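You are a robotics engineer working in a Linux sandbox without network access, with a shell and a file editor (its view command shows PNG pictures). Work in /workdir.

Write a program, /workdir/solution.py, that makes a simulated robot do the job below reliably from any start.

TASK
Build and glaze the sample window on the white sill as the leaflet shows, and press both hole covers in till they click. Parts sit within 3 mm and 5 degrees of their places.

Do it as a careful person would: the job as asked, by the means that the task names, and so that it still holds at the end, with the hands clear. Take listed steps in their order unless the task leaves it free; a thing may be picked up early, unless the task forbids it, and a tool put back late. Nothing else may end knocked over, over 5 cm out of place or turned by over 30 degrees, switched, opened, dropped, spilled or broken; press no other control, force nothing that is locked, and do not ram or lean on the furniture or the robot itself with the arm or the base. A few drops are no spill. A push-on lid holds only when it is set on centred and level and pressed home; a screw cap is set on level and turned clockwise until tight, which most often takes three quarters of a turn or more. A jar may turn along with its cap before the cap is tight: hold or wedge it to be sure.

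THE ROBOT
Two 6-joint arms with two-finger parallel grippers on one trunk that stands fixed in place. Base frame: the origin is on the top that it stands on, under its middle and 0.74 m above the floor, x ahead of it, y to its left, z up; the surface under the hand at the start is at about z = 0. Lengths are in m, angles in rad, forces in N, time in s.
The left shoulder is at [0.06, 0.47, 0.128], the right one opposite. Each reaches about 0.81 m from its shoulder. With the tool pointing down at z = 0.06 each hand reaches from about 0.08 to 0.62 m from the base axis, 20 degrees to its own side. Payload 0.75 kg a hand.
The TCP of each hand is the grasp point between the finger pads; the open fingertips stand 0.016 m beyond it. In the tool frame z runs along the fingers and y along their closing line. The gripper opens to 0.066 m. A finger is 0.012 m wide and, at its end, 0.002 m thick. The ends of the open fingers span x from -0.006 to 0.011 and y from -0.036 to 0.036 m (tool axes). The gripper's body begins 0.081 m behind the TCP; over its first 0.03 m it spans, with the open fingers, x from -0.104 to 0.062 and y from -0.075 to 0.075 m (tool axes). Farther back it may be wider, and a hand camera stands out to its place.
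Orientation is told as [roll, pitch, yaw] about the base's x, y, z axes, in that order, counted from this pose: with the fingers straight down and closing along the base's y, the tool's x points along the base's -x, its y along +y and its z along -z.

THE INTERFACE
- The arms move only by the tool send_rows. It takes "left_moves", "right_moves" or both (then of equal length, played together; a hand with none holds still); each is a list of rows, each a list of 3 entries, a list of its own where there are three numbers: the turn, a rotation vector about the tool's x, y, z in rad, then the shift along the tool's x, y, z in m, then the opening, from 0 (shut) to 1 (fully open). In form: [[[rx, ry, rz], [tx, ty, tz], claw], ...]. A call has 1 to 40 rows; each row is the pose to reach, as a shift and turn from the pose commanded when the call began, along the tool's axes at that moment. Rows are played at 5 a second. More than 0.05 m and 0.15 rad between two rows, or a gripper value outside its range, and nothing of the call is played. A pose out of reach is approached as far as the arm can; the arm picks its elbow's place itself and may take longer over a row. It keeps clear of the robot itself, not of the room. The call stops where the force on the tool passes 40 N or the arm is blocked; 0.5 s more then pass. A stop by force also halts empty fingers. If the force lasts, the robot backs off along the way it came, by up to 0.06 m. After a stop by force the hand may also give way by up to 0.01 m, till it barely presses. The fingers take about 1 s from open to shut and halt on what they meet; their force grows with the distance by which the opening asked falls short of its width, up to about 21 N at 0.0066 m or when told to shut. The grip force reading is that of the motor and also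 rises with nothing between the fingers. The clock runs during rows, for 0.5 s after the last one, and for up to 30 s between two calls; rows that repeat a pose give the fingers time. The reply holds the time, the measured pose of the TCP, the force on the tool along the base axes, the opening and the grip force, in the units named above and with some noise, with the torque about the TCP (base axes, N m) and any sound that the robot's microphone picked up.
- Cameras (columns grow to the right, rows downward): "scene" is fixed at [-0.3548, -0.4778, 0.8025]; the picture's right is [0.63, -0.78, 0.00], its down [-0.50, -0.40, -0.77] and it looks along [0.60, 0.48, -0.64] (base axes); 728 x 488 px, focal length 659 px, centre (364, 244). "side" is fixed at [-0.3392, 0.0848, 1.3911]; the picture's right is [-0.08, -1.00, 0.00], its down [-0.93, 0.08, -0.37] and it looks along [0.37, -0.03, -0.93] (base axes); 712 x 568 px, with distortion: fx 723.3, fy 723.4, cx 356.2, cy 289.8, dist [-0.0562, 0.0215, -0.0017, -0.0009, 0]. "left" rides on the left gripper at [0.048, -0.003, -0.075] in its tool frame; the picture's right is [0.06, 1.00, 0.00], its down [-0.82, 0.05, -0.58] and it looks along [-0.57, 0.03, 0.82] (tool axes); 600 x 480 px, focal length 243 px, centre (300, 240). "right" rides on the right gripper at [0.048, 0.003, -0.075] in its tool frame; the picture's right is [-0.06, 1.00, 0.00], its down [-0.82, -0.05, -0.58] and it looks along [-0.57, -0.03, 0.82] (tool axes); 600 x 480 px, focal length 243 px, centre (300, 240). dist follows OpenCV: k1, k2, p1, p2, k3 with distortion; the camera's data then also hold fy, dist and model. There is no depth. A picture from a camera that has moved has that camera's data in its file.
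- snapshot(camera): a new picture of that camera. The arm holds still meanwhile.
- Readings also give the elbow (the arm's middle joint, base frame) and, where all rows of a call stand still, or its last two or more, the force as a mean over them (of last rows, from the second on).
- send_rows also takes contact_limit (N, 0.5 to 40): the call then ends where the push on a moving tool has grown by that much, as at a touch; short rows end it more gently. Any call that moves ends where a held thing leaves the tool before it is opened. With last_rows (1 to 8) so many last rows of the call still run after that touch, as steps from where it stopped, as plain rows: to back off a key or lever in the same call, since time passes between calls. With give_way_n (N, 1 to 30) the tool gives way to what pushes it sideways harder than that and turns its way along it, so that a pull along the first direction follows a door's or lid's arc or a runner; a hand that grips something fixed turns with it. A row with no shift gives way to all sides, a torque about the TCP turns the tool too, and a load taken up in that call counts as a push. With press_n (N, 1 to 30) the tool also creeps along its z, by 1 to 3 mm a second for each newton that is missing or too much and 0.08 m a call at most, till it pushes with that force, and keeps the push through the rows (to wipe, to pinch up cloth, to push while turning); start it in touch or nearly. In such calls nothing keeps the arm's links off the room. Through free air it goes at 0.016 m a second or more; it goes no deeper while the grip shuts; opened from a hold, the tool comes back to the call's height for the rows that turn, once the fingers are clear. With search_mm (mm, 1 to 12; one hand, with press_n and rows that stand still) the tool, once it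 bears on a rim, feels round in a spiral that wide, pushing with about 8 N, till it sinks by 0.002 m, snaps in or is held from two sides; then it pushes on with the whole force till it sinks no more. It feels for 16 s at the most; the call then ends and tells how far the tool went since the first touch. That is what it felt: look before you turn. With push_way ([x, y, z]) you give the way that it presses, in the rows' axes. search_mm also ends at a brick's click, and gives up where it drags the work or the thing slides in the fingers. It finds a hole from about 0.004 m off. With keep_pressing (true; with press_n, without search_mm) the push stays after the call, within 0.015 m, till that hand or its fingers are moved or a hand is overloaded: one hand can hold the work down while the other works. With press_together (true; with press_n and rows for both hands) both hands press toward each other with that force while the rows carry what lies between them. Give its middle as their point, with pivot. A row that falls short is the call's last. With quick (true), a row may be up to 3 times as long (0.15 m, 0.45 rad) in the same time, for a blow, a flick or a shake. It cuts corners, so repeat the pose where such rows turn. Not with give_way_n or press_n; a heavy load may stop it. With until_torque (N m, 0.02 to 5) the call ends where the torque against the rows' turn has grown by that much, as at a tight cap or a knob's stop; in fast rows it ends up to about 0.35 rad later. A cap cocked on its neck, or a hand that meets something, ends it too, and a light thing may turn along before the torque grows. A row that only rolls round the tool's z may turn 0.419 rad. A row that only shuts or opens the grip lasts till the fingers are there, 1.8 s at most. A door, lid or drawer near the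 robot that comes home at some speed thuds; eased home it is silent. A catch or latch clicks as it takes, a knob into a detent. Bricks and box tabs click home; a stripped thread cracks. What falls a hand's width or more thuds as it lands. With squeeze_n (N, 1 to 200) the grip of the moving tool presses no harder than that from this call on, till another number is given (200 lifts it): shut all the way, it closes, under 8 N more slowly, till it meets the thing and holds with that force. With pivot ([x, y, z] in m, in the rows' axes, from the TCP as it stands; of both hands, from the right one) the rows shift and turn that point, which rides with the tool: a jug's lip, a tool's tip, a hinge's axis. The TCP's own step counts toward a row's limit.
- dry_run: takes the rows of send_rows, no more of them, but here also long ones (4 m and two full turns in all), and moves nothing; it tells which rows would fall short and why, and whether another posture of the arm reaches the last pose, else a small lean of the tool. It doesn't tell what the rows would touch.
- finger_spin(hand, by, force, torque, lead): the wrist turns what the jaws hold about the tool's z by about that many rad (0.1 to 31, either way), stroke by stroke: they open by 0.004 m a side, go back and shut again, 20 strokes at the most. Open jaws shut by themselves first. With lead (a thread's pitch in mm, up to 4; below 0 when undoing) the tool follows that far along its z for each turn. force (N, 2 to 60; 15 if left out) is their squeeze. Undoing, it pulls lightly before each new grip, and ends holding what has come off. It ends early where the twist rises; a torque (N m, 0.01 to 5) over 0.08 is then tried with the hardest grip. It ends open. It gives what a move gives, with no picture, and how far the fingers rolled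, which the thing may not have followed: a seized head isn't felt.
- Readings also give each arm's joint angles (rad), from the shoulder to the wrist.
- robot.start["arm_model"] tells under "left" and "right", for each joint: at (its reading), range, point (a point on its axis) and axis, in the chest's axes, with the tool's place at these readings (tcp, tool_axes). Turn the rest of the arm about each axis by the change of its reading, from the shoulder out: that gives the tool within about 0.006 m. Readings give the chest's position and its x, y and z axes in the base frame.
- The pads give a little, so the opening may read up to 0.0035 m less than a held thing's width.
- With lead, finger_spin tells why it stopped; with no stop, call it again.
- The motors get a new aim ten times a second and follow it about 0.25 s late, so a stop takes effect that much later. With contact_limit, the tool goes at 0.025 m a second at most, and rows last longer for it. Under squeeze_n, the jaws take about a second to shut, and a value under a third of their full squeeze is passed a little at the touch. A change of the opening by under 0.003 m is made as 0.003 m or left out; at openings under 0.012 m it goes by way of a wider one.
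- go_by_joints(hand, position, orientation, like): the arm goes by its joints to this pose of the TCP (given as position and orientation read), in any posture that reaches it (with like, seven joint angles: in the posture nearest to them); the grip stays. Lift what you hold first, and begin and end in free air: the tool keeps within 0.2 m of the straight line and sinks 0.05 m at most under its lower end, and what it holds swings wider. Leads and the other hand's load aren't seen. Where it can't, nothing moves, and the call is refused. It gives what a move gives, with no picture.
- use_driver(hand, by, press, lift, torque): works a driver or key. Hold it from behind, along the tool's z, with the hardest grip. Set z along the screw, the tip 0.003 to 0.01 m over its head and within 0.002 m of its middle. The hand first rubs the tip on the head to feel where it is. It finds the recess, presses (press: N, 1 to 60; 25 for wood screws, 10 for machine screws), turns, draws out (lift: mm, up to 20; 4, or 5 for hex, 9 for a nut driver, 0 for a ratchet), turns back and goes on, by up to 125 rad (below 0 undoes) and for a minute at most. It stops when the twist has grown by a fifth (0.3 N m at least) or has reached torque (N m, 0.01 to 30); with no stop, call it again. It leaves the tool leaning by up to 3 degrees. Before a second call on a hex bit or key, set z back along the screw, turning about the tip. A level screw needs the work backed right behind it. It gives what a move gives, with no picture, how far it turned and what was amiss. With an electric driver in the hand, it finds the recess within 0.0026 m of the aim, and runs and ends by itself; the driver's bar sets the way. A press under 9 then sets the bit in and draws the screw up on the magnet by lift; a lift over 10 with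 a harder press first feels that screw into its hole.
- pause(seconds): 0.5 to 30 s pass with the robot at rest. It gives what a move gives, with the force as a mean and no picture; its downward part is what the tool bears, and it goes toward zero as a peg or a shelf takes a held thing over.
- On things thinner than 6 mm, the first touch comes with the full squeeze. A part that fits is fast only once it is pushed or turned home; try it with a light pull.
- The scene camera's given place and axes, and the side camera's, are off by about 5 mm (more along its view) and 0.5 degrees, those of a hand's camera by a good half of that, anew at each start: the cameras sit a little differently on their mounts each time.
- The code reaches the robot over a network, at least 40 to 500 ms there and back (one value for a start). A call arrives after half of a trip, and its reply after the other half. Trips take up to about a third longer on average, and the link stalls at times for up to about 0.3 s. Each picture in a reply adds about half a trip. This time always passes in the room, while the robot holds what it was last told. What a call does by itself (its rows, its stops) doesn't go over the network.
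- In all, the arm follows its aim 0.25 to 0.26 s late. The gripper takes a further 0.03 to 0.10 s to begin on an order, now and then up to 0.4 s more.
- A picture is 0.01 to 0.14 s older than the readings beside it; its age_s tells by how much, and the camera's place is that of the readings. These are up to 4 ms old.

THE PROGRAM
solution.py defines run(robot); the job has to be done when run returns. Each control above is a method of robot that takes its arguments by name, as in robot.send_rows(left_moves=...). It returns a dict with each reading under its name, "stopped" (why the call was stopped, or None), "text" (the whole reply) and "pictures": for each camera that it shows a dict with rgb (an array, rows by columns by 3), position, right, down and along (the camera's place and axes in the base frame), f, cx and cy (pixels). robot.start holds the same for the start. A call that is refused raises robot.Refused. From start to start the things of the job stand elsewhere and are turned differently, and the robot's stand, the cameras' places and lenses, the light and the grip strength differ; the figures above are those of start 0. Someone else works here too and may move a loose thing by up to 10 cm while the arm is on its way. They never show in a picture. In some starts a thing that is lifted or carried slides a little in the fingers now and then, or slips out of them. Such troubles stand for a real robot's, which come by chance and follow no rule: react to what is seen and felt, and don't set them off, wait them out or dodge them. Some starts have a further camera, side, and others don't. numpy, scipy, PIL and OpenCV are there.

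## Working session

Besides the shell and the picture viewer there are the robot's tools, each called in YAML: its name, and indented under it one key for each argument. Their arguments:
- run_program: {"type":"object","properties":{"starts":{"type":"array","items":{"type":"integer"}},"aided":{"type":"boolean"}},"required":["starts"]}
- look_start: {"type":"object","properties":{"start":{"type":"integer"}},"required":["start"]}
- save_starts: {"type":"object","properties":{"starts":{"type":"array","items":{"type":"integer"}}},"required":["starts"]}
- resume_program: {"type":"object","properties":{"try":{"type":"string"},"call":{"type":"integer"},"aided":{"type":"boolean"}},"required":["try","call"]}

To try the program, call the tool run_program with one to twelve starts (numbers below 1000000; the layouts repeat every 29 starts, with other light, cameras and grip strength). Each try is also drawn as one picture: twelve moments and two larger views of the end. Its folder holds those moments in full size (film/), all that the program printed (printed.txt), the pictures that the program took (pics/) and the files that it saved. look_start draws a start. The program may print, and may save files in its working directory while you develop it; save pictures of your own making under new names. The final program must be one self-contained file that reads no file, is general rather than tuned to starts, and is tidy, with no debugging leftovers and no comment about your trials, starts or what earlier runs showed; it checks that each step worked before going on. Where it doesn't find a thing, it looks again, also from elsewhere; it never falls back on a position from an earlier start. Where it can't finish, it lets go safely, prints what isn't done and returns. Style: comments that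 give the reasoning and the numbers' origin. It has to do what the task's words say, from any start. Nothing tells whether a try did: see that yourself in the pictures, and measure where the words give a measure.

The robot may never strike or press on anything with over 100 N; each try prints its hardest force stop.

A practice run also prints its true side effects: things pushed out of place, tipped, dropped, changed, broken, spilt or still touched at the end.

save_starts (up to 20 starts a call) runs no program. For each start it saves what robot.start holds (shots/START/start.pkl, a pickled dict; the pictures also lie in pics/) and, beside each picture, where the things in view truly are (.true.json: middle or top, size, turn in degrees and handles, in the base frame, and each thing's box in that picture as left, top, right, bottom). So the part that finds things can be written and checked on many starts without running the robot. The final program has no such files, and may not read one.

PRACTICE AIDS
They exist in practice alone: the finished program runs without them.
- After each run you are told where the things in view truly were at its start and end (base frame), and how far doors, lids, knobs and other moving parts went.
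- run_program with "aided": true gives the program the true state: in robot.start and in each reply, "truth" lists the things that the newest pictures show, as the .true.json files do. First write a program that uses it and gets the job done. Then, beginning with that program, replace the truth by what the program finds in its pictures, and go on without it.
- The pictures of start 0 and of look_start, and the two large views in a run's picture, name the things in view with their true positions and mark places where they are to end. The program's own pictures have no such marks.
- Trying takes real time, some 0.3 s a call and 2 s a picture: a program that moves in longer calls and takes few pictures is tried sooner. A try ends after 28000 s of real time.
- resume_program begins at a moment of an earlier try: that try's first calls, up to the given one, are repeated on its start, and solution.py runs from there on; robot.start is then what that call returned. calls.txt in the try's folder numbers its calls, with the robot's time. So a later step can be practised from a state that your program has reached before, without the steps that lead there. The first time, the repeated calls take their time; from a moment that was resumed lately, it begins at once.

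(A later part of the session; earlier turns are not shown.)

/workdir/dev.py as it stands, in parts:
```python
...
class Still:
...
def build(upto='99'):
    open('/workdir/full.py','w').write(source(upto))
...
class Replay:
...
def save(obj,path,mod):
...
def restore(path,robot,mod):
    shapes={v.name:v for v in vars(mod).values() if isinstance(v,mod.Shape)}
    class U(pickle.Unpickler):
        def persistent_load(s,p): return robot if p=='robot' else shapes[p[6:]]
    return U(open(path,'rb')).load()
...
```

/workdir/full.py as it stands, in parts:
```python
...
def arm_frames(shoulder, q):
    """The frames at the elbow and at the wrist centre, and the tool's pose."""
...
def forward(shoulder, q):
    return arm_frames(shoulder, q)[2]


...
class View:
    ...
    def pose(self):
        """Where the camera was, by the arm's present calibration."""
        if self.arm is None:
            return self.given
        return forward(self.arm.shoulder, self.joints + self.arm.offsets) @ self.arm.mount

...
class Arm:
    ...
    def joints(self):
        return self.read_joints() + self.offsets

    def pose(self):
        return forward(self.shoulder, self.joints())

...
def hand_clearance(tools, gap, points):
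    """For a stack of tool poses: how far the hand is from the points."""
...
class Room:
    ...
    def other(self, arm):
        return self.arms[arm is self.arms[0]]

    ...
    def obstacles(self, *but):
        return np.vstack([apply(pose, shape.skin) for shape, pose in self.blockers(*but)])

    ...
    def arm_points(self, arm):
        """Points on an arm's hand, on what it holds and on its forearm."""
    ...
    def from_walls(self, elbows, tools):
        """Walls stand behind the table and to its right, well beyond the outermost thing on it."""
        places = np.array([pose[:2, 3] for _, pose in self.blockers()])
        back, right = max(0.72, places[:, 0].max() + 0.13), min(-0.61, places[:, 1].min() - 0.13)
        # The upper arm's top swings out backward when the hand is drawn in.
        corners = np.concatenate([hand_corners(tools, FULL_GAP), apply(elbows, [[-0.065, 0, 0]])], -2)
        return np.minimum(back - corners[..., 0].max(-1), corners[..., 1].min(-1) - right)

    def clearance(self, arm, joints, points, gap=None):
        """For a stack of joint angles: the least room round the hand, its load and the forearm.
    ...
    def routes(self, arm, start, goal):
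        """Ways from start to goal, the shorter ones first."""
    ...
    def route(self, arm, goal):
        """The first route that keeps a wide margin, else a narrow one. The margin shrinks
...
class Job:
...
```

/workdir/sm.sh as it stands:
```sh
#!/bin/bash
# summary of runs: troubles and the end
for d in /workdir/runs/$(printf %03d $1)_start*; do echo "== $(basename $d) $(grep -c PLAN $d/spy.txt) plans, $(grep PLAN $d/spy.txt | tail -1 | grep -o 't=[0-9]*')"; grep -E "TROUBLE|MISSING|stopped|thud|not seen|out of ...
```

```bash
cd /workdir; cat src/90_hands* src/95_job*; cat spy.py
```

```text
# ---------------------------------------------------------------------------
# Taking, carrying and seating parts
# ---------------------------------------------------------------------------

TIPS = np.array([3.5, 0, 16.3]) * MM    # the middle of the shut fingertips, in the tool frame


def offset(pose, goal):
    """By how much pose misses goal: the shift of its origin and the turn, in the base's axes."""
    return np.r_[pose[:3, 3] - goal[:3, 3], to_twist(pose @ inverse(goal))[3:]]


def between_pads(in_hand, grasp):
    """The part's pose in the tool once the pads have centred it and turned it square to them."""
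    twist = to_twist(shift(*-PAD) @ in_hand @ grasp @ shift(*PAD)) * [1, 0, 1, 0, 1, 0]
    return shift(*PAD) @ from_twist(twist) @ shift(*-PAD) @ inverse(grasp)


class Hands:
    def __init__(self, room, jig, places):
        self.room, self.jig, self.places = room, jig, places

    def move(self, arm, goal, **options):
        stopped = arm.glide(goal, **options)
        if stopped:
            raise Trouble(stopped)

    def see_loose(self, view, thing, slack):
        """Correct a resting part's pose from a close picture."""
        sights, blockers = [(view, view.pose)], self.opaque(thing)
        reaches = (12, 8, 6, 4, 3, 2) if slack > 3 * MM else (6, 4, 3, 2)
        steps = np.array([[0, 0], [1, 0], [-1, 0], [0, 1], [0, -1]]) * slack
        fit = best_fit((resting_fit(thing.shape, shift(*step) @ thing.pose, sights, slack, reaches, blockers)
                        for step in steps), 0.65)
        if fit.merit < 0.45:
            thing.lose()
            raise Trouble(f'the {thing.shape.name} is not where it was')
        thing.pose = fit.pose

    def see_window(self, view, near):
        """The correction that brings this picture's arm into line with the sill, near that point."""
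        room = self.room
        built = joined([(JIG, np.eye(4))] + [(p.shape, p.pose) for p in self.places if p.thing])
        blockers = [(a.holding.shape, a.pose() @ a.holding.in_hand) for a in room.arms if a.holding]
        blockers += self.opaque(*[thing for thing in room.things if thing.fixed])
        fit = fit_edges(built, self.jig.pose, [(view, view.pose)], shift(*near),
                        [3 * MM, 3 * MM, 2 * MM, 0.01, 0.01, 0.01], (8, 6, 4, 3, 2), blockers)
        return self.jig.pose @ inverse(fit.pose) if fit.merit > 0.4 else np.eye(4)

    def sights(self, arm, near, watched):
        """New pictures with their cameras' poses, brought into line with the sill near that point.
        A watching hand sees what the working one can't: how far a long part, which that one's
        camera sees end on, sticks out each way."""
        views = [arm.look()] + [self.room.other(arm).look() for _ in range(watched)]
        for view in views:
            view.blockers = [self.room.hand(self.room.other(view.arm))]
        return [(view, view.pose if near is None else self.see_window(view, near) @ view.pose) for view in views]

    def opaque(self, *but):
        return [(shape, pose) for shape, pose in self.room.blockers(*but) if shape not in PANES]

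    def see_held(self, arm, near=None, watched=False):
        """Correct the pose of a part in the hand, where it may have slid or swung between the
        pads. Tells the correction for the arm near that point of the window."""
        thing, sights = arm.holding, self.sights(arm, near, watched)
        tool = sights[0][1] @ inverse(arm.mount)
        pads = tool @ shift(*PAD)
        down, blockers = -pads[2, :3] * [1, 0, 1], self.opaque(thing)
        square = between_pads(thing.in_hand, thing.grasp)

        def fits(slides, swings):
            for slide, swing in itertools.product(slides, swings):
                start = pads @ shift(*down * slide * MM) @ turn(1, swing * DEG) @ shift(*-PAD) @ square
                yield fit_edges(thing.shape, start, sights, pads, [2 * MM, 0.5 * MM, 2 * MM, 0.007, 0.04, 0.01],
                                (10, 7, 5, 3, 2), blockers)

        fit = best_fit(fits((0, 5, 10, 15, 20, -5), [0]), 0.75)
        if fit.merit < 0.6:
            fit = best_fit([fit, *fits((0, 7, 14), (-6, 6, -13, 13, -22, 22))])
        if fit.merit < 0.4:
            raise Trouble(f'the {thing.shape.name} does not show in the hand as it should')
        thing.in_hand = inverse(tool) @ fit.pose
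        return sights[0][1] @ inverse(sights[0][0].pose)

    def take(self, carry):
        """Tells whether the part was taken; it isn't if it stands otherwise than the plan supposed."""
        room, arm, thing = self.room, carry.arm, carry.thing
        thing.pose = carry.start
        room.park(room.other(arm))
        arm.opening = carry.width + SPARE
        room.travel(arm, arm.solve(thing.pose @ carry.grasp @ shift(z=-BACK_OFF)))
        self.see_loose(arm.look(), thing, 6 * MM)
        if thing.shape is COVER and abs(thing.pose[2, 2]) > 0.9:    # round, so its turn means nothing
            thing.pose = shift(*(thing.pose - carry.start)[:3, 3]) @ carry.start
        moved = offset(thing.pose, carry.start)
        if norm(moved[:3]) > 8 * MM or norm(moved[3:]) > 8 * DEG:
            return False
        for back in (0.024, 0.01, 0.0):
            self.move(arm, thing.pose @ carry.grasp @ shift(z=-back))
        self.see_loose(arm.look(), thing, 2 * MM)
        arm.grip(0)
        # The pads give by up to 3.5 mm.
        if not -3.7 * MM < arm.gap - carry.width < 1.5 * MM:
            raise Trouble(f'the fingers did not close on the {thing.shape.name}')
        arm.holding, thing.grasp = thing, carry.grasp
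        thing.in_hand = between_pads(inverse(arm.pose()) @ thing.pose, carry.grasp)
        self.move(arm, shift(z=carry.rise) @ arm.pose())
        return True

    def let_go(self, arm, spare):
        thing = arm.holding
        thing.pose = arm.pose() @ thing.in_hand
        arm.grip(arm.gap + MM + spare)
        arm.holding = thing.in_hand = None
        self.move(arm, arm.pose() @ shift(z=-BACK_OFF), pace=0.008)

    def over(self, arm, pose, height):
        """The tool's pose that has the held part at that height over pose."""
        return shift(z=height) @ pose @ inverse(arm.holding.in_hand)

    def set_down(self, arm, pose):
        thing = arm.holding
        self.room.travel(arm, arm.solve(self.over(arm, pose, 0.035)))
        self.see_held(arm)
        for height in (0.018, 0.008):
            self.move(arm, self.over(arm, pose, height))
        self.move(arm, self.over(arm, pose, -0.001), pace=0.005, free=False)
        self.let_go(arm, SPARE)
        thing.pose = pose
        self.see_loose(arm.look(), thing, 4 * MM)

    def seat(self, arm, seat, place):
        """Lower the held part into its place, looking again at each stage: the arm's errors
        change with its posture, and the part may slide in the fingers at any time."""
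        room, thing, entry = self.room, arm.holding, place.entry
        rim = apply(seat, [0, 0, entry])
        room.travel(arm, arm.solve(self.over(arm, seat, entry + 0.03)))
        watched = place.watched and room.watch(arm, rim, yaw_of(self.jig.pose), entry + 0.03)
        pose = seat     # the seat as this arm has to aim for it

        def look():
            nonlocal pose
            pose = inverse(self.see_held(arm, rim, watched)) @ seat
            return offset(arm.pose() @ thing.in_hand, pose)

        def lower(height, **options):
            self.move(arm, self.over(arm, pose, height), **options)

        def is_in(height):
            miss = look()
            return miss[2] < height and norm(miss[:2]) < 3 * MM and norm(miss[3:5]) < 3 * DEG

        def insert():
            lower(entry + 0.013)
            look()
            lower(entry + 0.005)
            if entry > 0.01:
                lower(entry - 0.006, pace=0.006, free=False)
                if not is_in(entry - 0.003):
                    return False
            if entry > 0.02:
                lower(0.016, pace=0.008, free=False)
                look()
            lower(-0.002, pace=0.005, free=False)
            if is_in(1.5 * MM):
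                return True
            # Pushed this near, it is past every rim, and a picture's depth is no surer than that.
            lower(-0.005, pace=0.005, free=False)
            return is_in(4 * MM)

        look()
        for _ in range(5):
            if insert():
                self.let_go(arm, place.spare)
                return self.check_seated(arm, thing, seat, place, watched)
            height = offset(arm.pose() @ thing.in_hand, pose)[2]
            self.move(arm, shift(z=entry + 0.02 - height) @ arm.pose())
            look()
        raise Trouble(f'the {place.name} does not go in')

    def check_seated(self, arm, thing, seat, place, watched):
        sights = self.sights(arm, apply(seat, [0, 0, place.entry]), watched)
        frame = shift(*apply(seat, thing.shape.middle))
        fit = best_fit((fit_edges(thing.shape, shift(z=up * MM) @ seat, sights, frame,
                                  [0.5 * MM, 0.5 * MM, 2 * MM, 0.01, 0.01, 0.01], (6, 4, 3, 2), self.opaque(thing))
                        for up in (0, 4, 8)), 0.7)
        miss = offset(fit.pose, seat)
        if fit.merit < 0.4:
            thing.lose()
            raise Trouble(f'the {place.name} does not show in its place')
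        thing.pose = fit.pose
        if norm(miss[:3]) > 2.7 * MM or norm(miss[3:5]) > 4 * DEG:
            raise Trouble(f'the {place.name} does not sit right')
        thing.pose, thing.fixed, place.thing = seat, True, thing

    def press(self, arm, place):
        """Push a cover home with the shut fingertips, a little harder each time, till it clicks.
        The soft arm presses with about 2 N for each millimetre that it is aimed too deep."""
        link, top = self.room.link, apply(self.jig.pose @ place.pose, [0, 0, COVER_TOP * MM])
        arm.grip(0)
        top = apply(inverse(self.see_window(arm.look(), top)), top)
        tool = shift(*(top - apply(arm.pose(), TIPS))) @ arm.pose()
        for height in (0.02, 0.009):
            self.move(arm, shift(z=height) @ tool)
        for depth in np.arange(0, 0.03, 0.003):
            stopped = arm.glide(shift(z=-depth) @ tool, pace=0.005, free=False)
            place.clicked = link.clicks > place.clicks_before
            if stopped or place.clicked:
                break
        self.move(arm, shift(z=0.04) @ tool)
        if not place.clicked:
            raise Trouble(f'the {place.name} did not click')

    def recover(self, arm):
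        """After a step went wrong: end with the hand empty and clear of what it worked on."""
        thing = arm.holding
        if thing and arm.gap < 3 * MM:
            thing.pose = arm.pose() @ thing.in_hand
            thing.lose()
            arm.holding = thing.in_hand = None
        elif thing and thing.shape not in PANES:
            pose = resting_place(self.room, arm)
            if pose is not None:
                self.set_down(arm, pose)
        elif arm.opening == 0 and arm.gap > 3 * MM:
            arm.grip(arm.gap + SPARE)
            arm.glide(arm.pose() @ shift(z=-BACK_OFF))


# ---------------------------------------------------------------------------
# The job
# ---------------------------------------------------------------------------

class Job:
    def __init__(self, robot):
        self.room = Room(robot)
        self.survey = Survey(self.room)
        self.places = window()
        self.hands = Hands(self.room, self.survey.jig, self.places)
        self.latest = None      # the part that was last taken

    def plan(self, place):
        """Like parts are shared out from left to right, as their places are."""
        seat = self.survey.jig.pose @ place.pose
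        loose = [part for part in self.survey.parts if part.shape is place.shape and not part.fixed]
        for part in sorted(loose, key=lambda p: (p is not self.latest, -p.middle()[1])):
            carry = Planner(self.room, part, place, seat).choose()
            if carry:
                return carry
        raise Hopeless(f'no hand can bring the {place.name} to its place')

    def step(self, place):
        """One carry toward filling this place."""
        hands, room = self.hands, self.room
        for arm in room.arms:
            hands.recover(arm)
        self.survey.find_missing()
        carry = self.plan(place)
        self.latest = carry.thing
        try:
            if not hands.take(carry):
                return
        except Trouble:
            carry.thing.failed.append((carry.arm, carry.start @ carry.grasp))
            raise
        carry.thing.failed.clear()
        if carry.place:
            place.clicks_before = room.link.clicks
            hands.seat(carry.arm, carry.pose, place)
            if place.shape is COVER:
                hands.press(carry.arm, place)
        else:
            hands.set_down(carry.arm, carry.pose)

    def fill(self, place):
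        for _ in range(10):
            if place.thing:
                return
            try:
                self.step(place)
            except Trouble as trouble:
                print(f'{place.name}: {trouble}')
        if not place.thing:
            raise Hopeless(f'the {place.name} could not be seated')

    def finish(self):
        for arm in self.room.arms:
            try:
                self.hands.recover(arm)
                self.room.park(arm)
            except Trouble as trouble:
                print(f'The {arm.side} hand could not be put away: {trouble}')

    def run(self):
        try:
            if self.survey.calibration is None:
                self.survey.run()
            for place in self.places:
                self.fill(place)
        except (Trouble, Hopeless) as trouble:
            print(f'Stopped: {trouble}')
        self.finish()
        undone = [place.name for place in self.places if not place.thing]
        print('Not done: ' + ', '.join(undone) if undone else 'The window is built and both covers have clicked.')


def run(robot):
    Job(robot).run()
# development prints and overlays, patched in from outside
import dev, full, numpy as np, cv2, time, sys
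from full import *
S=np.array([1e3]*3+[1/DEG]*3); G={'pics':True,'quiet':0}
def f1(v): return '['+' '.join('%.1f'%x for x in v)+']'
def P(*a): print(*a,file=G['f'],flush=True)
def wrap(cls,name):
    old=getattr(cls,name)
    def deco(f): setattr(cls,name,lambda *a,**k:f(old,*a,**k))
    return deco
def install(robot,job):
    G['robot']=robot; G['job']=job; G['f']=open('spy.txt','w'); G['t0']=time.time()
    N=lambda:G['robot'].n
    @wrap(Arm,'glide')
    def _(old,s,goal,*a,**k):
        point=s.holding.in_hand[:3,3] if s.holding else PAD; z=apply(s.pose(),point)[2]; r=old(s,goal,*a,**k)
        P('  %d %s dz %.1f miss %s rot %s Fz %.0f %s %s'%(N(),s.side[0],(apply(goal,point)[2]-z)*1e3,f1((apply(s.pose(),point)-apply(goal,point))*1e3),f1(to_twist(s.pose()@inverse(goal))[3:]/DEG),s.reading('contact_force')[2],sound(s),r or '')); return r
    @wrap(Arm,'follow')
    def _(old,s,path,*a,**k):
        r=old(s,path,*a,**k); P('  %d %s to %s %s %s'%(N(),s.side[0],(s.pose()[:3,3]*1e3).round(),sound(s),r or '')); return r
    @wrap(Arm,'grip')
    def _(old,s,*a,**k):
        p=apply(s.pose(),PAD); r=old(s,*a,**k); P('  %d grip %.1f -> %.1f moved %s %s'%(N(),s.opening*1e3,s.gap*1e3,f1((apply(s.pose(),PAD)-p)*1e3),sound(s))); return r
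    @wrap(Arm,'look')
    def _(old,s):
        v=old(s); v.n=N(); return v
    @wrap(full,'fit_edges')
    def _(old,shape,pose,sights,frame,*a,**k):
        r=old(shape,pose,sights,frame,*a,**k)
        if not G['quiet']:
            d=G.setdefault('fits',{}); key=shape.name+(str(sights[0][0].n) if shape.name=='window' else '')
            if key not in d or r.merit>d[key][0].merit: d[key]=(r,shape,pose,sights,frame,a[2] if len(a)>2 else ())
        return r
    def flush(tag,extra=''):
        ims={}; out=[]
        for r,shape,pose,sights,frame,bl in G.pop('fits',{}).values():
            out.append('%s %.2f/%.0f %s'%(shape.name[:6],r.support,r.found,f1((to_twist(inverse(frame)@r.pose@inverse(pose)@frame)*S)[:3 if shape.name=='window' else 6])))
            for v,c in sights:
                if hasattr(v,'n') and G['pics']: ims[v.n]=dev.draw(vars(full),v,c,shape,r.pose,ims.get(v.n),sc=2,blockers=bl,col=(0,255,255) if shape.name=='window' else (255,0,255))
        for n,im in ims.items(): cv2.imwrite('o%03d.jpg'%n,im,[1,80])
        P('  %d %s'%(N(),tag),' '.join(out),extra)
    for name in('see_loose','check_seated'):
        @wrap(Hands,name)
        def _(old,s,*a,name=name,**k):
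            G.pop('fits',0)
            try: return old(s,*a,**k)
            finally: flush(name[-6:])
    @wrap(Hands,'see_held')
    def _(old,s,arm,near=None,*a,**k):
        G.pop('fits',0); x=''; before=arm.holding.in_hand
        try:
            r=old(s,arm,near,*a,**k); x='slid %s'%f1((to_twist(shift(*-PAD)@arm.holding.in_hand@inverse(before)@shift(*PAD))*S)[[0,2,4]])
            if near is not None and G.get('seat') is not None: x+=' AT '+f1(offset(r@arm.pose()@arm.holding.in_hand,G['seat'])*S)+true_at(arm.holding)
            return r
        finally: flush('held',x)
    @wrap(Hands,'seat')
    def _(old,s,arm,seat,place): G['seat']=seat; return old(s,arm,seat,place)
    for cls,name in((Survey,'search'),(Survey,'refit_leaflet'),(Calibration,'see_sill')):
        @wrap(cls,name)
        def _(old,s,*a,name=name,**k):
            G['quiet']+=1; was=[t for t in job.room.things if t.pose is None]; t0=time.time()
            try: r=old(s,*a,**k)
            finally: G['quiet']-=1
            if name=='search': P(N(),'search %d views %.0fs:'%(len(a[0]),time.time()-t0),'; '.join('%s %s'%(t.shape.name[:7],'MISSING' if t.pose is None else '%s up%.1f'%((t.middle()*1e3).round().astype(int),t.pose[2,2])) for t in was))
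            if name=='see_sill' and not r: P(N(),'sill not seen')
            return r
    @wrap(Job,'plan')
    def _(old,s,place):
        t0=time.time(); c=old(s,place); tl=lambda p:np.sign(c.grasp[2,0])*np.arccos(-(p@c.grasp)[2,2].clip(-1,1))/DEG
        P(N(),'PLAN',place.name,c.arm.side,'from',(c.thing.middle()*1e3).round(),'tilt %.0f/%.0f w %.0f pad %s cost %.1f'%(tl(c.start),tl(c.pose),c.width*1e3,f1(apply(c.grasp,PAD)*1e3),c.cost),'direct' if c.place else (c.pose[:2,3]*1e3).round(),'(%.0fs, t=%.0f)'%(time.time()-t0,time.time()-G['t0'])); return c
    @wrap(Job,'step')
    def _(old,s,place):
        if G.get('save',1): dev.save(s,'s%03d.pkl'%N(),full)
        try: return old(s,place)
        except Trouble as e: P(N(),'TROUBLE',e); tell(place.shape,True); raise
        finally:
            if place.thing: tell(place.shape,False,place)
def sound(arm):
    r=arm.link.readings; return 'heard=%s'%r['heard'] if r.get('heard') else ''
def tell(shape,all_,place=None):
    for t in G['robot'].truth or []:
        if getattr(full,dev.NAMES.get(t['name'],'STAND')) is shape and (all_ or norm(t['centre']-place.thing.middle())<.02):
            P('  truth',t['centre'],'yaw',t['yaw'],'tilt',t['tilt'],t['foot_top_z'])

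def true_at(thing):
    T=G['robot'].truth
    if not T: return ''
    job=G['job']; seat=apply(G['seat'],thing.shape.middle); c=[t for t in T if getattr(full,dev.NAMES.get(t['name'],'STAND')) is thing.shape]
    for t in T:
        if t['name']=='frame spigot' and abs(t['centre'][2]-.043)<.0011:
            for pl in job.places[:3]:
                d=t['centre']-apply(job.survey.jig.pose@pl.pose,SPIGOT.middle)
                if norm(d)<.015: G.setdefault('bias',{})[pl.name]=d*[1,1,0]
    if not c: return ''
    now=apply(job.room.arms[job.room.arms[1].holding is thing].pose()@thing.in_hand,thing.shape.middle); t=min(c,key=lambda t:norm(t['centre']-now))
    b=np.mean(list(G['bias'].values()),0) if G.get('bias') else 0
    return ' TRUE %s t%d'%(((t['centre']-seat-b)*1e3).round().astype(int),t['tilt'])
```

```bash
cd /workdir; ./sm.sh 24 220 14; grep -n -B25 -m1 "TROUBLE" runs/024_start1/spy.txt | cut -c1-220
```

```text
== 024_start1 13 plans, t=381
179 TROUBLE no free way for the right hand
243 TROUBLE no free way for the right hand
312 TROUBLE no free way for the right hand
381 TROUBLE no free way for the right hand
443 TROUBLE no free way for the right hand
512 TROUBLE no free way for the right hand
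581 TROUBLE no free way for the right hand
643 TROUBLE no free way for the right hand
712 TROUBLE no free way for the right hand
783 TROUBLE no free way for the right hand
== 024_start2 21 plans, t=561
101 TROUBLE the left spigot does not go in
281 TROUBLE no free way for the right hand
281 TROUBLE no free way for the right hand
281 TROUBLE no free way for the right hand
== 024_start3 11 plans, t=319
293 TROUBLE the fingers did not close on the stile
356 TROUBLE the stile is not where it was
== 024_start4 0 plans, 
  51 r to [ 183. -507.  189.]  out of reach
== 024_start5 14 plans, t=401
248 TROUBLE the setting block 3 does not go in
357 TROUBLE no free way for the right hand
== 024_start6 6 plans, t=162
106 TROUBLE no free way for the right hand
115 TROUBLE no free way for the right hand
172 TROUBLE the spigot does not show in the hand as it should
175 TROUBLE the spigot does not show in the hand as it should
177 TROUBLE the spigot does not show in the hand as it should
179 TROUBLE the spigot does not show in the hand as it should
181 TROUBLE the spigot does not show in the hand as it should
183 TROUBLE the spigot does not show in the hand as it should
185 TROUBLE the spigot does not show in the hand as it should
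187 TROUBLE the spigot does not show in the hand as it should
189 TROUBLE the spigot does not show in the hand as it should
191 TROUBLE the spigot does not show in the hand as it should
90-  117 r dz -8.7 miss [0.3 0.4 0.5] rot [0.1 -0.1 -0.3] Fz 4  
91-  118 r dz -11.5 miss [0.6 0.1 3.8] rot [0.1 -0.2 -0.1] Fz 14  
92-  119 held window 0.84/639 [-0.1 -0.3 -0.2] spigot 0.77/60 [0.3 0.0 -0.3 -0.1 0.7 0.0] slid [0.3 -0.3 0.7] AT [0.1 -0.5 18.0 -0.6 -0.1 -0.1] TRUE [ 0  0 17] t1
93-  120 r dz 22.0 miss [0.6 1.0 0.0] rot [-0.1 0.1 -0.1] Fz -7  
94-  121 held window 0.84/562 [-0.3 -0.1 -0.1] spigot 0.84/65 [-0.3 -0.1 0.3 -0.0 -0.6 -0.0] slid [-0.3 0.3 -0.6] AT [1.0 1.0 39.7 -0.1 -0.1 -0.1] TRUE [ 1  2 40] t0
95-  122 r dz -6.7 miss [0.5 0.2 0.7] rot [0.0 -0.1 -0.2] Fz 1  
96-  123 held window 0.84/573 [-0.3 -0.2 -0.3] spigot 0.84/64 [0.1 -0.1 -0.1 0.0 -0.1 -0.0] slid [0.1 -0.1 -0.1] AT [0.5 0.3 34.0 0.1 -0.1 -0.2] TRUE [ 1  1 33] t0
97-  124 r dz -9.0 miss [-0.8 0.7 0.4] rot [-0.0 0.2 0.2] Fz 4  
98-  125 r dz -11.4 miss [0.5 -0.4 -1.9] rot [-0.1 0.1 0.0] Fz 2  
99-  126 held window 0.84/686 [-0.2 -0.1 -0.0] spigot 0.74/43 [-0.1 -0.1 0.1 0.0 -0.0 -0.0] slid [-0.1 0.1 -0.0] AT [0.4 -0.3 11.8 -0.0 0.1 0.1] TRUE [ 0  0 10] t0
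100-  127 r dz -13.8 miss [-0.1 -0.1 2.4] rot [0.2 -0.1 0.0] Fz 12  
101-  128 held window 0.82/708 [-0.3 -0.1 -0.0] spigot 0.76/40 [0.2 -0.1 -0.3 0.0 0.3 0.0] slid [0.2 -0.3 0.3] AT [-0.1 -0.5 0.7 -0.1 -0.0 -0.0] TRUE [0 0 0] t0
102-  130 grip 40.0 -> 40.0 moved [0.5 -0.5 -1.6] 
103-  131 r dz 44.5 miss [-0.6 -0.7 0.9] rot [0.2 -0.1 -0.0] Fz -6  
104-  132 seated window 0.83/708 [-0.1 -0.4 -0.2] spigot 0.79/70 [-0.2 0.1 1.0 0.1 -0.0 -0.0] 
105-  truth [0.341, 0.02, 0.043] yaw 90.0 tilt 0 [0.02, 0.066]
106-170 PLAN right spigot right from [  68. -273.   24.] tilt -7/-8 w 28 pad [0.0 0.0 30.0] cost 0.3 direct (7s, t=176)
107-  171 r to [  73. -271.   89.]  
108-  172 _loose spigot 0.76/80 [0.6 -0.2 0.5 -0.0 -0.0 -0.5] 
109-  173 r dz -23.8 miss [0.8 0.1 1.0] rot [0.2 -0.3 -0.2] Fz 5  
110-  174 r dz -14.9 miss [0.5 0.8 1.0] rot [0.2 -0.2 -0.4] Fz 5  
111-  175 r dz -11.0 miss [0.4 0.5 0.2] rot [-0.1 -0.2 -0.1] Fz 4  
112-  176 _loose spigot 0.84/111 [0.0 0.2 0.2 -0.0 -0.1 -0.1] 
113-  178 grip 0.0 -> 27.0 moved [-0.0 -0.2 -0.4] 
114-  179 r dz 15.0 miss [0.2 0.6 -0.5] rot [-0.2 -0.2 -0.2] Fz -8  
115:179 TROUBLE no free way for the right hand
```

```bash
cd /workdir; cat > rp.py <<'EOF'
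# replay a run from a saved state, and keep the routing problems that found no way
import sys,os,glob,pickle,dev,numpy as np
dev.build()
import full
from full import *
def go(run,n,stop=None):
    d='/workdir/runs/'+run
    robot=dev.Replay(d,n=n,stop=stop); job=dev.restore(d+'/s%03d.pkl'%n,robot,full) if n else Job(robot)
    return robot,job
def states(run): return sorted(int(f[-7:-4]) for f in glob.glob('/workdir/runs/'+run+'/s[0-9][0-9][0-9].pkl'))
if __name__=='__main__':
    os.makedirs('/tmp/rt',exist_ok=True)
    old=Room.travel
    def travel(s,arm,goal):
        if s.route(arm,goal) is None:
            dev.save((s,arm,goal),'/tmp/rt/%s_%d.pkl'%(run,robot.n),full); print('saved',run,robot.n); raise dev.End('')
        return old(s,arm,goal)
    Room.travel=travel
    for a in sys.argv[1:]:
        run,at=a.split(':'); n=max(s for s in states(run) if s<=int(at))
        robot,job=go(run,n)
        try: job.run()
        except dev.End as e: print(e)
EOF
for k in 1 2 5 6; do ls runs/024_start$k/s*.pkl | xargs -n1 basename | tr '\n' ' '; echo; done
timeout 500 python rp.py 024_start1:179 024_start2:280 024_start5:356 024_start6:105 024_start6:114
```

```text
s054.pkl s072.pkl s095.pkl s132.pkl s179.pkl s243.pkl s312.pkl s381.pkl s443.pkl s512.pkl s581.pkl s643.pkl s712.pkl 
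s054.pkl s101.pkl s134.pkl s157.pkl s179.pkl s200.pkl s222.pkl s242.pkl s260.pkl s281.pkl s299.pkl s324.pkl s349.pkl s373.pkl s465.pkl s497.pkl s526.pkl s559.pkl 
s054.pkl s077.pkl s101.pkl s123.pkl s172.pkl s192.pkl s248.pkl s278.pkl s298.pkl s322.pkl s346.pkl s357.pkl s390.pkl s444.pkl 
s054.pkl s072.pkl s096.pkl s106.pkl s115.pkl s147.pkl s172.pkl s175.pkl s177.pkl s179.pkl s181.pkl s183.pkl s185.pkl s187.pkl s189.pkl 
saved 024_start1 243

saved 024_start2 281

saved 024_start5 357

saved 024_start6 106

saved 024_start6 115
```

```bash
cd /workdir; cat > r1.py <<'EOF'
import sys,glob,dev,time
dev.build()
import full
from full import *
for f in sorted(glob.glob('/tmp/rt/*.pkl')):
    room,arm,goal=dev.restore(f,dev.Still(None),full)
    points = np.vstack([room.obstacles(), room.arm_points(room.other(arm))])
    start=arm.joints(); tight=room.clearance(arm,np.array([start,goal]),points)
    print(f,'start',start,(arm.pose()[:3,3]*1e3).round(),'goal',goal,(forward(arm.shoulder,goal)[:3,3]*1e3).round(),'tight',tight*1e3,arm.holding and arm.holding.shape.name, 'open',arm.opening,arm.gap)
    for vias in room.routes(arm,start,goal):
        path = np.vstack([np.linspace(a, b, int(np.abs(b - a).max() / 0.04) + 2) for a, b in zip(vias, vias[1:])])
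        t=time.time(); r=room.clearance(arm,path,points); t=time.time()-t
        i=r.argmin(); e,w,tl=arm_frames(arm.shoulder,path[i:i+1])
        print('  n',len(path),'min %.1f at %d'%(r[i]*1e3,i),(tl[0,:3,3]*1e3).round(),'walls %.0f'%(room.from_walls(e,tl)[0]*1e3),'hand %.0f'%(hand_clearance(tl,arm.opening,points)[0]*1e3),'%.2fs'%t, (r[:12]*1e3).round())
EOF
python r1.py
```

```text
/tmp/rt/024_start1_243.pkl start [ 1.43 -0.33  2.53  0.    0.94 -1.71] [  89. -269.   56.] goal [ 0.84  0.26  1.62  0.    1.26 -0.73] [ 342. -157.  110.] tight [16.17 26.61] spigot open 0.0 0.027
  n 55 min -8.9 at 19 [  89. -269.  170.] walls -9 hand 104 0.02s [16. 24. 28. 23. 23. 19. 15. 11. 11.  8.  5.  2.]
  n 62 min -12.2 at 23 [  89. -269.  205.] walls -12 hand 133 0.02s [16. 24. 28. 22. 22. 18. 14. 10. 10.  7.  3.  0.]
  n 74 min -12.5 at 26 [  89. -269.  217.] walls -12 hand 140 0.02s [16. 24. 28. 23. 23. 19. 15. 11. 11.  8.  5.  2.]
  n 86 min -12.4 at 27 [  89. -269.  226.] walls -12 hand inf 0.02s [16. 24. 28. 22. 22. 18. 14. 10. 10.  7.  4.  1.]
  n 104 min -12.4 at 27 [  89. -269.  227.] walls -12 hand inf 0.02s [16. 24. 28. 22. 22. 18. 14. 10. 10.  7.  4.  1.]
  n 93 min -8.9 at 19 [  89. -269.  170.] walls -9 hand 104 0.02s [16. 24. 28. 23. 23. 19. 15. 11. 11.  8.  5.  2.]
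  n 85 min -8.9 at 19 [  89. -269.  170.] walls -9 hand 104 0.02s [16. 24. 28. 23. 23. 19. 15. 11. 11.  8.  5.  2.]
  n 95 min -8.9 at 19 [  89. -269.  170.] walls -9 hand 104 0.02s [16. 24. 28. 23. 23. 19. 15. 11. 11.  8.  5.  2.]
  n 94 min -12.2 at 23 [  89. -269.  205.] walls -12 hand 133 0.02s [16. 24. 28. 22. 22. 18. 14. 10. 10.  7.  3.  0.]
  n 89 min -12.2 at 23 [  89. -269.  205.] walls -12 hand 133 0.02s [16. 24. 28. 22. 22. 18. 14. 10. 10.  7.  3.  0.]
  n 99 min -12.2 at 23 [  89. -269.  205.] walls -12 hand 133 0.02s [16. 24. 28. 22. 22. 18. 14. 10. 10.  7.  3.  0.]
  n 103 min -12.5 at 26 [  89. -269.  217.] walls -12 hand 140 0.02s [16. 24. 28. 23. 23. 19. 15. 11. 11.  8.  5.  2.]
  n 101 min -12.5 at 26 [  89. -269.  217.] walls -12 hand 140 0.02s [16. 24. 28. 23. 23. 19. 15. 11. 11.  8.  5.  2.]
  n 108 min -12.5 at 26 [  89. -269.  217.] walls -12 hand 140 0.02s [16. 24. 28. 23. 23. 19. 15. 11. 11.  8.  5.  2.]
  n 112 min -12.4 at 27 [  89. -269.  226.] walls -12 hand inf 0.02s [16. 24. 28. 22. 22. 18. 14. 10. 10.  7.  4.  1.]
  n 113 min -12.4 at 27 [  89. -269.  226.] walls -12 hand inf 0.03s [16. 24. 28. 22. 22. 18. 14. 10. 10.  7.  4.  1.]
  n 117 min -12.4 at 27 [  89. -269.  226.] walls -12 hand inf 0.03s [16. 24. 28. 22. 22. 18. 14. 10. 10.  7.  4.  1.]
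  n 129 min -12.4 at 27 [  89. -269.  227.] walls -12 hand inf 0.03s [16. 24. 28. 22. 22. 18. 14. 10. 10.  7.  4.  1.]
  n 135 min -12.4 at 27 [  89. -269.  227.] walls -12 hand inf 0.03s [16. 24. 28. 22. 22. 18. 14. 10. 10.  7.  4.  1.]
  n 130 min -12.4 at 27 [  89. -269.  227.] walls -12 hand inf 0.03s [16. 24. 28. 22. 22. 18. 14. 10. 10.  7.  4.  1.]
/tmp/rt/024_start2_281.pkl start [ 1.    0.12  1.84 -0.11  1.1  -2.1 ] [ 288. -154.  106.] goal [ 1.19 -0.45  2.5  -0.6   1.05 -1.51] [ 229. -310.  113.] tight [28.1  7. ] None open 0.05 0.03
  n 30 min 0.1 at 23 [ 229. -310.  146.] walls 0 hand 26 0.01s [28. 37. 46. 46. 56. 66. 66. 66. 96. 89. 81. 74.]
  n 39 min -8.9 at 29 [ 229. -310.  181.] walls -9 hand 61 0.01s [ 28.  35.  43.  51.  51.  59.  67.  75. 114. 120. 125. 129.]
  n 48 min -13.3 at 32 [ 229. -310.  216.] walls -13 hand 121 0.01s [ 28.  38.  48.  48.  58.  69.  69.  80. 151. 151. 150. 149.]
  n 57 min -14.0 at 37 [ 229. -310.  251.] walls -14 hand inf 0.01s [ 28.  39.  50.  50.  61.  73.  73.  85. 150. 150. 149. 148.]
  n 74 min -14.0 at 57 [ 229. -310.  230.] walls -14 hand 129 0.01s [ 28.  39.  50.  50.  62.  73.  73.  85. 150. 150. 149. 148.]
  n 74 min 0.1 at 67 [ 229. -310.  146.] walls 0 hand 26 0.01s [ 28.  37.  46.  46.  56.  66.  66.  76. 149. 146. 143. 140.]
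  n 65 min 0.1 at 58 [ 229. -310.  146.] walls 0 hand 26 0.01s [ 28.  37.  46.  46.  56.  66.  66.  76. 149. 146. 143. 140.]
  n 65 min 0.1 at 58 [ 229. -310.  146.] walls 0 hand 26 0.01s [ 28.  37.  46.  46.  56.  66.  66.  76. 149. 146. 143. 140.]
  n 76 min -8.9 at 66 [ 229. -310.  181.] walls -9 hand 61 0.01s [ 28.  35.  43.  51.  51.  59.  67.  75. 114. 120. 125. 129.]
  n 69 min -8.9 at 59 [ 229. -310.  181.] walls -9 hand 61 0.01s [ 28.  35.  43.  51.  51.  59.  67.  75. 114. 120. 125. 129.]
  n 69 min -8.9 at 59 [ 229. -310.  181.] walls -9 hand 61 0.01s [ 28.  35.  43.  51.  51.  59.  67.  75. 114. 120. 125. 129.]
  n 78 min -13.3 at 62 [ 229. -310.  216.] walls -13 hand 121 0.01s [ 28.  38.  48.  48.  58.  69.  69.  80. 151. 151. 150. 149.]
  n 72 min -13.3 at 56 [ 229. -310.  216.] walls -13 hand 121 0.02s [ 28.  38.  48.  48.  58.  69.  69.  80. 151. 151. 150. 149.]
  n 72 min -13.3 at 56 [ 229. -310.  216.] walls -13 hand 121 0.01s [ 28.  38.  48.  48.  58.  69.  69.  80. 151. 151. 150. 149.]
  n 81 min -14.0 at 61 [ 229. -310.  251.] walls -14 hand inf 0.02s [ 28.  39.  50.  50.  61.  73.  73.  85. 150. 150. 149. 148.]
  n 76 min -14.0 at 56 [ 229. -310.  251.] walls -14 hand inf 0.01s [ 28.  39.  50.  50.  61.  73.  73.  85. 150. 150. 149. 148.]
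  n 76 min -14.0 at 56 [ 229. -310.  251.] walls -14 hand inf 0.01s [ 28.  39.  50.  50.  61.  73.  73.  85. 150. 150. 149. 148.]
  n 87 min -14.0 at 70 [ 229. -310.  230.] walls -14 hand 129 0.02s [ 28.  39.  50.  50.  62.  73.  73.  85. 150. 150. 149. 148.]
  n 86 min -14.0 at 69 [ 229. -310.  230.] walls -14 hand 129 0.02s [ 28.  39.  50.  50.  62.  73.  73.  85. 150. 150. 149. 148.]
  n 84 min -14.0 at 67 [ 229. -310.  230.] walls -14 hand 129 0.02s [ 28.  39.  50.  50.  62.  73.  73.  85. 150. 150. 149. 148.]
/tmp/rt/024_start5_357.pkl start [ 1.31 -0.35  2.44 -0.11  1.31 -0.4 ] [ 122. -316.   90.] goal [0.93 0.41 1.21 0.16 1.31 2.49] [342. -37. 171.] tight [14.71 30.  ] mullion open 0.0 0.0353
  n 100 min 2.4 at 18 [ 122. -316.  205.] walls 2 hand 92 0.04s [15. 22. 28. 25. 25. 22. 19. 16. 16. 14. 11.  9.]
  n 111 min 1.8 at 23 [ 122. -316.  240.] walls 2 hand inf 0.04s [15. 23. 28. 24. 24. 21. 18. 14. 14. 12. 10.  8.]
  n 126 min 1.6 at 22 [ 122. -316.  229.] walls 2 hand inf 0.05s [15. 22. 28. 24. 24. 22. 19. 16. 16. 14. 11.  9.]
  n 138 min 1.7 at 23 [ 122. -316.  237.] walls 2 hand inf 0.05s [15. 23. 28. 24. 24. 21. 18. 15. 15. 13. 11.  8.]
  n 153 min 1.7 at 23 [ 122. -316.  237.] walls 2 hand inf 0.06s [15. 23. 28. 24. 24. 21. 18. 15. 15. 13. 10.  8.]
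  n 137 min 2.4 at 18 [ 122. -316.  205.] walls 2 hand 92 0.05s [15. 22. 28. 25. 25. 22. 19. 16. 16. 14. 11.  9.]
  n 127 min 2.4 at 18 [ 122. -316.  205.] walls 2 hand 92 0.05s [15. 22. 28. 25. 25. 22. 19. 16. 16. 14. 11.  9.]
  n 132 min 2.4 at 18 [ 122. -316.  205.] walls 2 hand 92 0.05s [15. 22. 28. 25. 25. 22. 19. 16. 16. 14. 11.  9.]
  n 145 min 1.8 at 23 [ 122. -316.  240.] walls 2 hand inf 0.05s [15. 23. 28. 24. 24. 21. 18. 14. 14. 12. 10.  8.]
  n 138 min 1.8 at 23 [ 122. -316.  240.] walls 2 hand inf 0.05s [15. 23. 28. 24. 24. 21. 18. 14. 14. 12. 10.  8.]
  n 140 min 1.8 at 23 [ 122. -316.  240.] walls 2 hand inf 0.05s [15. 23. 28. 24. 24. 21. 18. 14. 14. 12. 10.  8.]
  n 158 min 1.6 at 22 [ 122. -316.  229.] walls 2 hand inf 0.06s [15. 22. 28. 24. 24. 22. 19. 16. 16. 14. 11.  9.]
  n 154 min 1.6 at 22 [ 122. -316.  229.] walls 2 hand inf 0.06s [15. 22. 28. 24. 24. 22. 19. 16. 16. 14. 11.  9.]
  n 152 min 1.6 at 22 [ 122. -316.  229.] walls 2 hand inf 0.06s [15. 22. 28. 24. 24. 22. 19. 16. 16. 14. 11.  9.]
  n 168 min 1.7 at 23 [ 122. -316.  237.] walls 2 hand inf 0.07s [15. 23. 28. 24. 24. 21. 18. 15. 15. 13. 11.  8.]
  n 167 min 1.7 at 23 [ 122. -316.  237.] walls 2 hand inf 0.06s [15. 23. 28. 24. 24. 21. 18. 15. 15. 13. 11.  8.]
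  n 161 min 1.7 at 23 [ 122. -316.  237.] walls 2 hand inf 0.06s [15. 23. 28. 24. 24. 21. 18. 15. 15. 13. 11.  8.]
  n 179 min 1.7 at 23 [ 122. -316.  237.] walls 2 hand inf 0.06s [15. 23. 28. 24. 24. 21. 18. 15. 15. 13. 10.  8.]
  n 182 min 1.7 at 23 [ 122. -316.  237.] walls 2 hand inf 0.07s [15. 23. 28. 24. 24. 21. 18. 15. 15. 13. 10.  8.]
  n 172 min 1.7 at 23 [ 122. -316.  237.] walls 2 hand inf 0.06s [15. 23. 28. 24. 24. 21. 18. 15. 15. 13. 10.  8.]
/tmp/rt/024_start6_106.pkl start [ 0.05 -0.26  1.65  0.03  1.75  0.05] [ 337. -449.  288.] goal [ 1.66 -0.37  2.45 -0.14  1.11  1.97] [  66. -267.   85.] tight [79.48 22.7 ] None open 0.042 0.042
  n 60 min 2.5 at 48 [  66. -267.  148.] walls 2 hand 71 0.01s [ 79.  88.  97. 105. 114. 121. 118. 114. 111. 108. 105. 101.]
  n 64 min -4.2 at 47 [  66. -267.  183.] walls -4 hand 104 0.01s [ 79.  89.  97. 106. 114. 120. 117. 114. 110. 107. 103. 100.]
  n 69 min -6.6 at 47 [  66. -267.  218.] walls -7 hand 122 0.01s [ 79.  89.  97. 106. 114. 120. 117. 114. 110. 107. 103.  99.]
  n 75 min -6.6 at 51 [  66. -267.  229.] walls -7 hand inf 0.01s [ 79.  89.  97. 106. 114. 120. 117. 114. 110. 107. 103. 100.]
  n 86 min -6.6 at 61 [  66. -267.  230.] walls -7 hand inf 0.01s [ 79.  79.  79.  79.  89.  98. 106. 115. 121. 117. 114. 111.]
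  n 94 min 2.5 at 82 [  66. -267.  148.] walls 2 hand 71 0.02s [79. 79. 79. 79. 79. 78. 78. 78. 78. 78. 87. 97.]
  n 127 min 2.5 at 115 [  66. -267.  148.] walls 2 hand 71 0.02s [79. 78. 77. 76. 75. 75. 74. 73. 73. 73. 73. 73.]
  n 111 min 2.5 at 99 [  66. -267.  148.] walls 2 hand 71 0.02s [79. 79. 79. 79. 79. 78. 78. 78. 78. 78. 88. 99.]
  n 96 min -4.2 at 79 [  66. -267.  183.] walls -4 hand 104 0.02s [79. 79. 79. 79. 79. 78. 78. 78. 78. 78. 87. 97.]
  n 129 min -4.2 at 112 [  66. -267.  183.] walls -4 hand 104 0.02s [79. 78. 77. 76. 75. 74. 74. 73. 73. 73. 73. 73.]
  n 115 min -4.2 at 98 [  66. -267.  183.] walls -4 hand 104 0.02s [79. 79. 79. 79. 79. 78. 78. 78. 78. 78. 88. 99.]
  n 98 min -6.6 at 76 [  66. -267.  218.] walls -7 hand 122 0.02s [79. 79. 79. 79. 79. 78. 78. 78. 78. 78. 87. 97.]
  n 131 min -6.6 at 109 [  66. -267.  218.] walls -7 hand 122 0.02s [79. 78. 77. 76. 75. 75. 74. 73. 73. 73. 73. 73.]
  n 120 min -6.6 at 98 [  66. -267.  218.] walls -7 hand 122 0.02s [79. 79. 79. 79. 79. 78. 78. 78. 78. 78. 88. 99.]
  n 101 min -6.6 at 77 [  66. -267.  229.] walls -7 hand inf 0.02s [79. 79. 79. 79. 79. 78. 78. 78. 78. 78. 87. 97.]
  n 134 min -6.6 at 110 [  66. -267.  229.] walls -7 hand inf 0.02s [79. 78. 77. 76. 75. 75. 74. 73. 73. 73. 73. 72.]
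  n 126 min -6.6 at 102 [  66. -267.  229.] walls -7 hand inf 0.02s [79. 79. 79. 79. 79. 78. 78. 78. 78. 78. 88. 99.]
  n 105 min -6.6 at 80 [  66. -267.  230.] walls -7 hand inf 0.02s [79. 79. 79. 79. 79. 79. 79. 78. 78. 78. 78. 88.]
  n 140 min -6.6 at 115 [  66. -267.  230.] walls -7 hand inf 0.02s [79. 79. 79. 79. 78. 77. 76. 75. 74. 74. 73. 73.]
  n 135 min -6.6 at 110 [  66. -267.  230.] walls -7 hand inf 0.02s [79. 79. 79. 79. 79. 79. 79. 78. 78. 78. 78. 88.]
/tmp/rt/024_start6_115.pkl start [ 0.05 -0.26  1.65  0.03  1.75  0.05] [ 337. -449.  288.] goal [ 1.69 -0.36  2.44 -0.14  1.1  -1.14] [  59. -266.   84.] tight [79.48 22.7 ] None open 0.042 0.042
  n 53 min 5.5 at 41 [  59. -266.  147.] walls 5 hand 72 0.01s [ 79.  88.  98. 107. 116. 118. 114. 110. 106. 102.  98.  94.]
  n 58 min -1.4 at 41 [  59. -266.  182.] walls -1 hand 105 0.01s [ 79.  88.  97. 107. 116. 118. 114. 110. 106. 102.  98.  93.]
  n 63 min -4.0 at 41 [  59. -266.  217.] walls -4 hand 123 0.01s [ 79.  88.  97. 107. 116. 118. 114. 110. 106. 102.  97.  93.]
  n 70 min -4.0 at 45 [  59. -266.  228.] walls -4 hand inf 0.01s [ 79.  88.  97. 106. 116. 118. 114. 110. 106. 102.  97.  93.]
  n 81 min -4.0 at 56 [  59. -266.  229.] walls -4 hand inf 0.01s [ 79.  79.  79.  79.  88.  97. 106. 116. 118. 115. 111. 107.]
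  n 87 min 5.5 at 75 [  59. -266.  147.] walls 5 hand 72 0.02s [79. 79. 79. 79. 79. 78. 78. 78. 78. 78. 88. 98.]
  n 110 min 5.5 at 98 [  59. -266.  147.] walls 5 hand 72 0.02s [79. 78. 77. 77. 76. 75. 75. 74. 74. 74. 74. 74.]
  n 94 min 5.5 at 82 [  59. -266.  147.] walls 5 hand 72 0.02s [79. 79. 79. 79. 79. 78. 78. 78. 78. 78. 88. 99.]
  n 89 min -1.4 at 72 [  59. -266.  182.] walls -1 hand 105 0.02s [79. 79. 79. 79. 79. 78. 78. 78. 78. 78. 88. 98.]
  n 113 min -1.4 at 96 [  59. -266.  182.] walls -1 hand 105 0.02s [79. 78. 77. 77. 76. 75. 75. 75. 74. 74. 74. 74.]
  n 100 min -1.4 at 83 [  59. -266.  182.] walls -1 hand 105 0.02s [79. 79. 79. 79. 79. 78. 78. 78. 78. 78. 88. 99.]
  n 92 min -4.0 at 70 [  59. -266.  217.] walls -4 hand 123 0.02s [79. 79. 79. 79. 79. 78. 78. 78. 78. 78. 88. 98.]
  n 116 min -4.0 at 94 [  59. -266.  217.] walls -4 hand 123 0.02s [79. 78. 77. 77. 76. 75. 75. 74. 74. 74. 74. 74.]
  n 105 min -4.0 at 83 [  59. -266.  217.] walls -4 hand 123 0.02s [79. 79. 79. 79. 79. 78. 78. 78. 78. 78. 88. 99.]
  n 96 min -4.0 at 71 [  59. -266.  228.] walls -4 hand inf 0.02s [79. 79. 79. 79. 79. 78. 78. 78. 78. 78. 88. 98.]
  n 120 min -4.0 at 95 [  59. -266.  228.] walls -4 hand inf 0.02s [79. 78. 77. 77. 76. 75. 75. 74. 74. 74. 74. 74.]
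  n 112 min -4.0 at 87 [  59. -266.  228.] walls -4 hand inf 0.02s [79. 79. 79. 79. 79. 78. 78. 78. 78. 78. 88. 99.]
  n 100 min -4.0 at 75 [  59. -266.  229.] walls -4 hand inf 0.02s [79. 79. 79. 79. 79. 79. 79. 78. 78. 78. 78. 88.]
  n 127 min -4.0 at 102 [  59. -266.  229.] walls -4 hand inf 0.02s [79. 79. 79. 79. 78. 77. 77. 76. 75. 75. 74. 74.]
  n 122 min -4.0 at 97 [  59. -266.  229.] walls -4 hand inf 0.02s [79. 79. 79. 79. 79. 79. 79. 78. 78. 78. 78. 88.]
```

```bash
cd /workdir; ls shots | head -40 | tr '\n' ' '; ls shots/1 shots/1/pics; python - <<'EOF'
import cv2,glob,numpy as np
ims=[]
for k in (1,2,5,6):
    f=glob.glob('/workdir/shots/%d/pics/*scene.png'%k)[0]; ims.append(cv2.imread(f))
cv2.imwrite('/workdir/v/w.png',np.vstack([np.hstack(ims[:2]),np.hstack(ims[2:])]))
EOF
```

```text
0 1 10 11 12 13 14 15 16 17 18 19 2 20 21 22 23 24 25 26 27 28 3 4 5 6 7 8 9 shots/1:
pics
start.pkl

shots/1/pics:
000_left.json
000_left.png
000_left.true.json
000_right.json
000_right.png
000_right.true.json
000_scene.json
000_scene.png
000_scene.true.json
000_side.json
000_side.png
000_side.true.json
```

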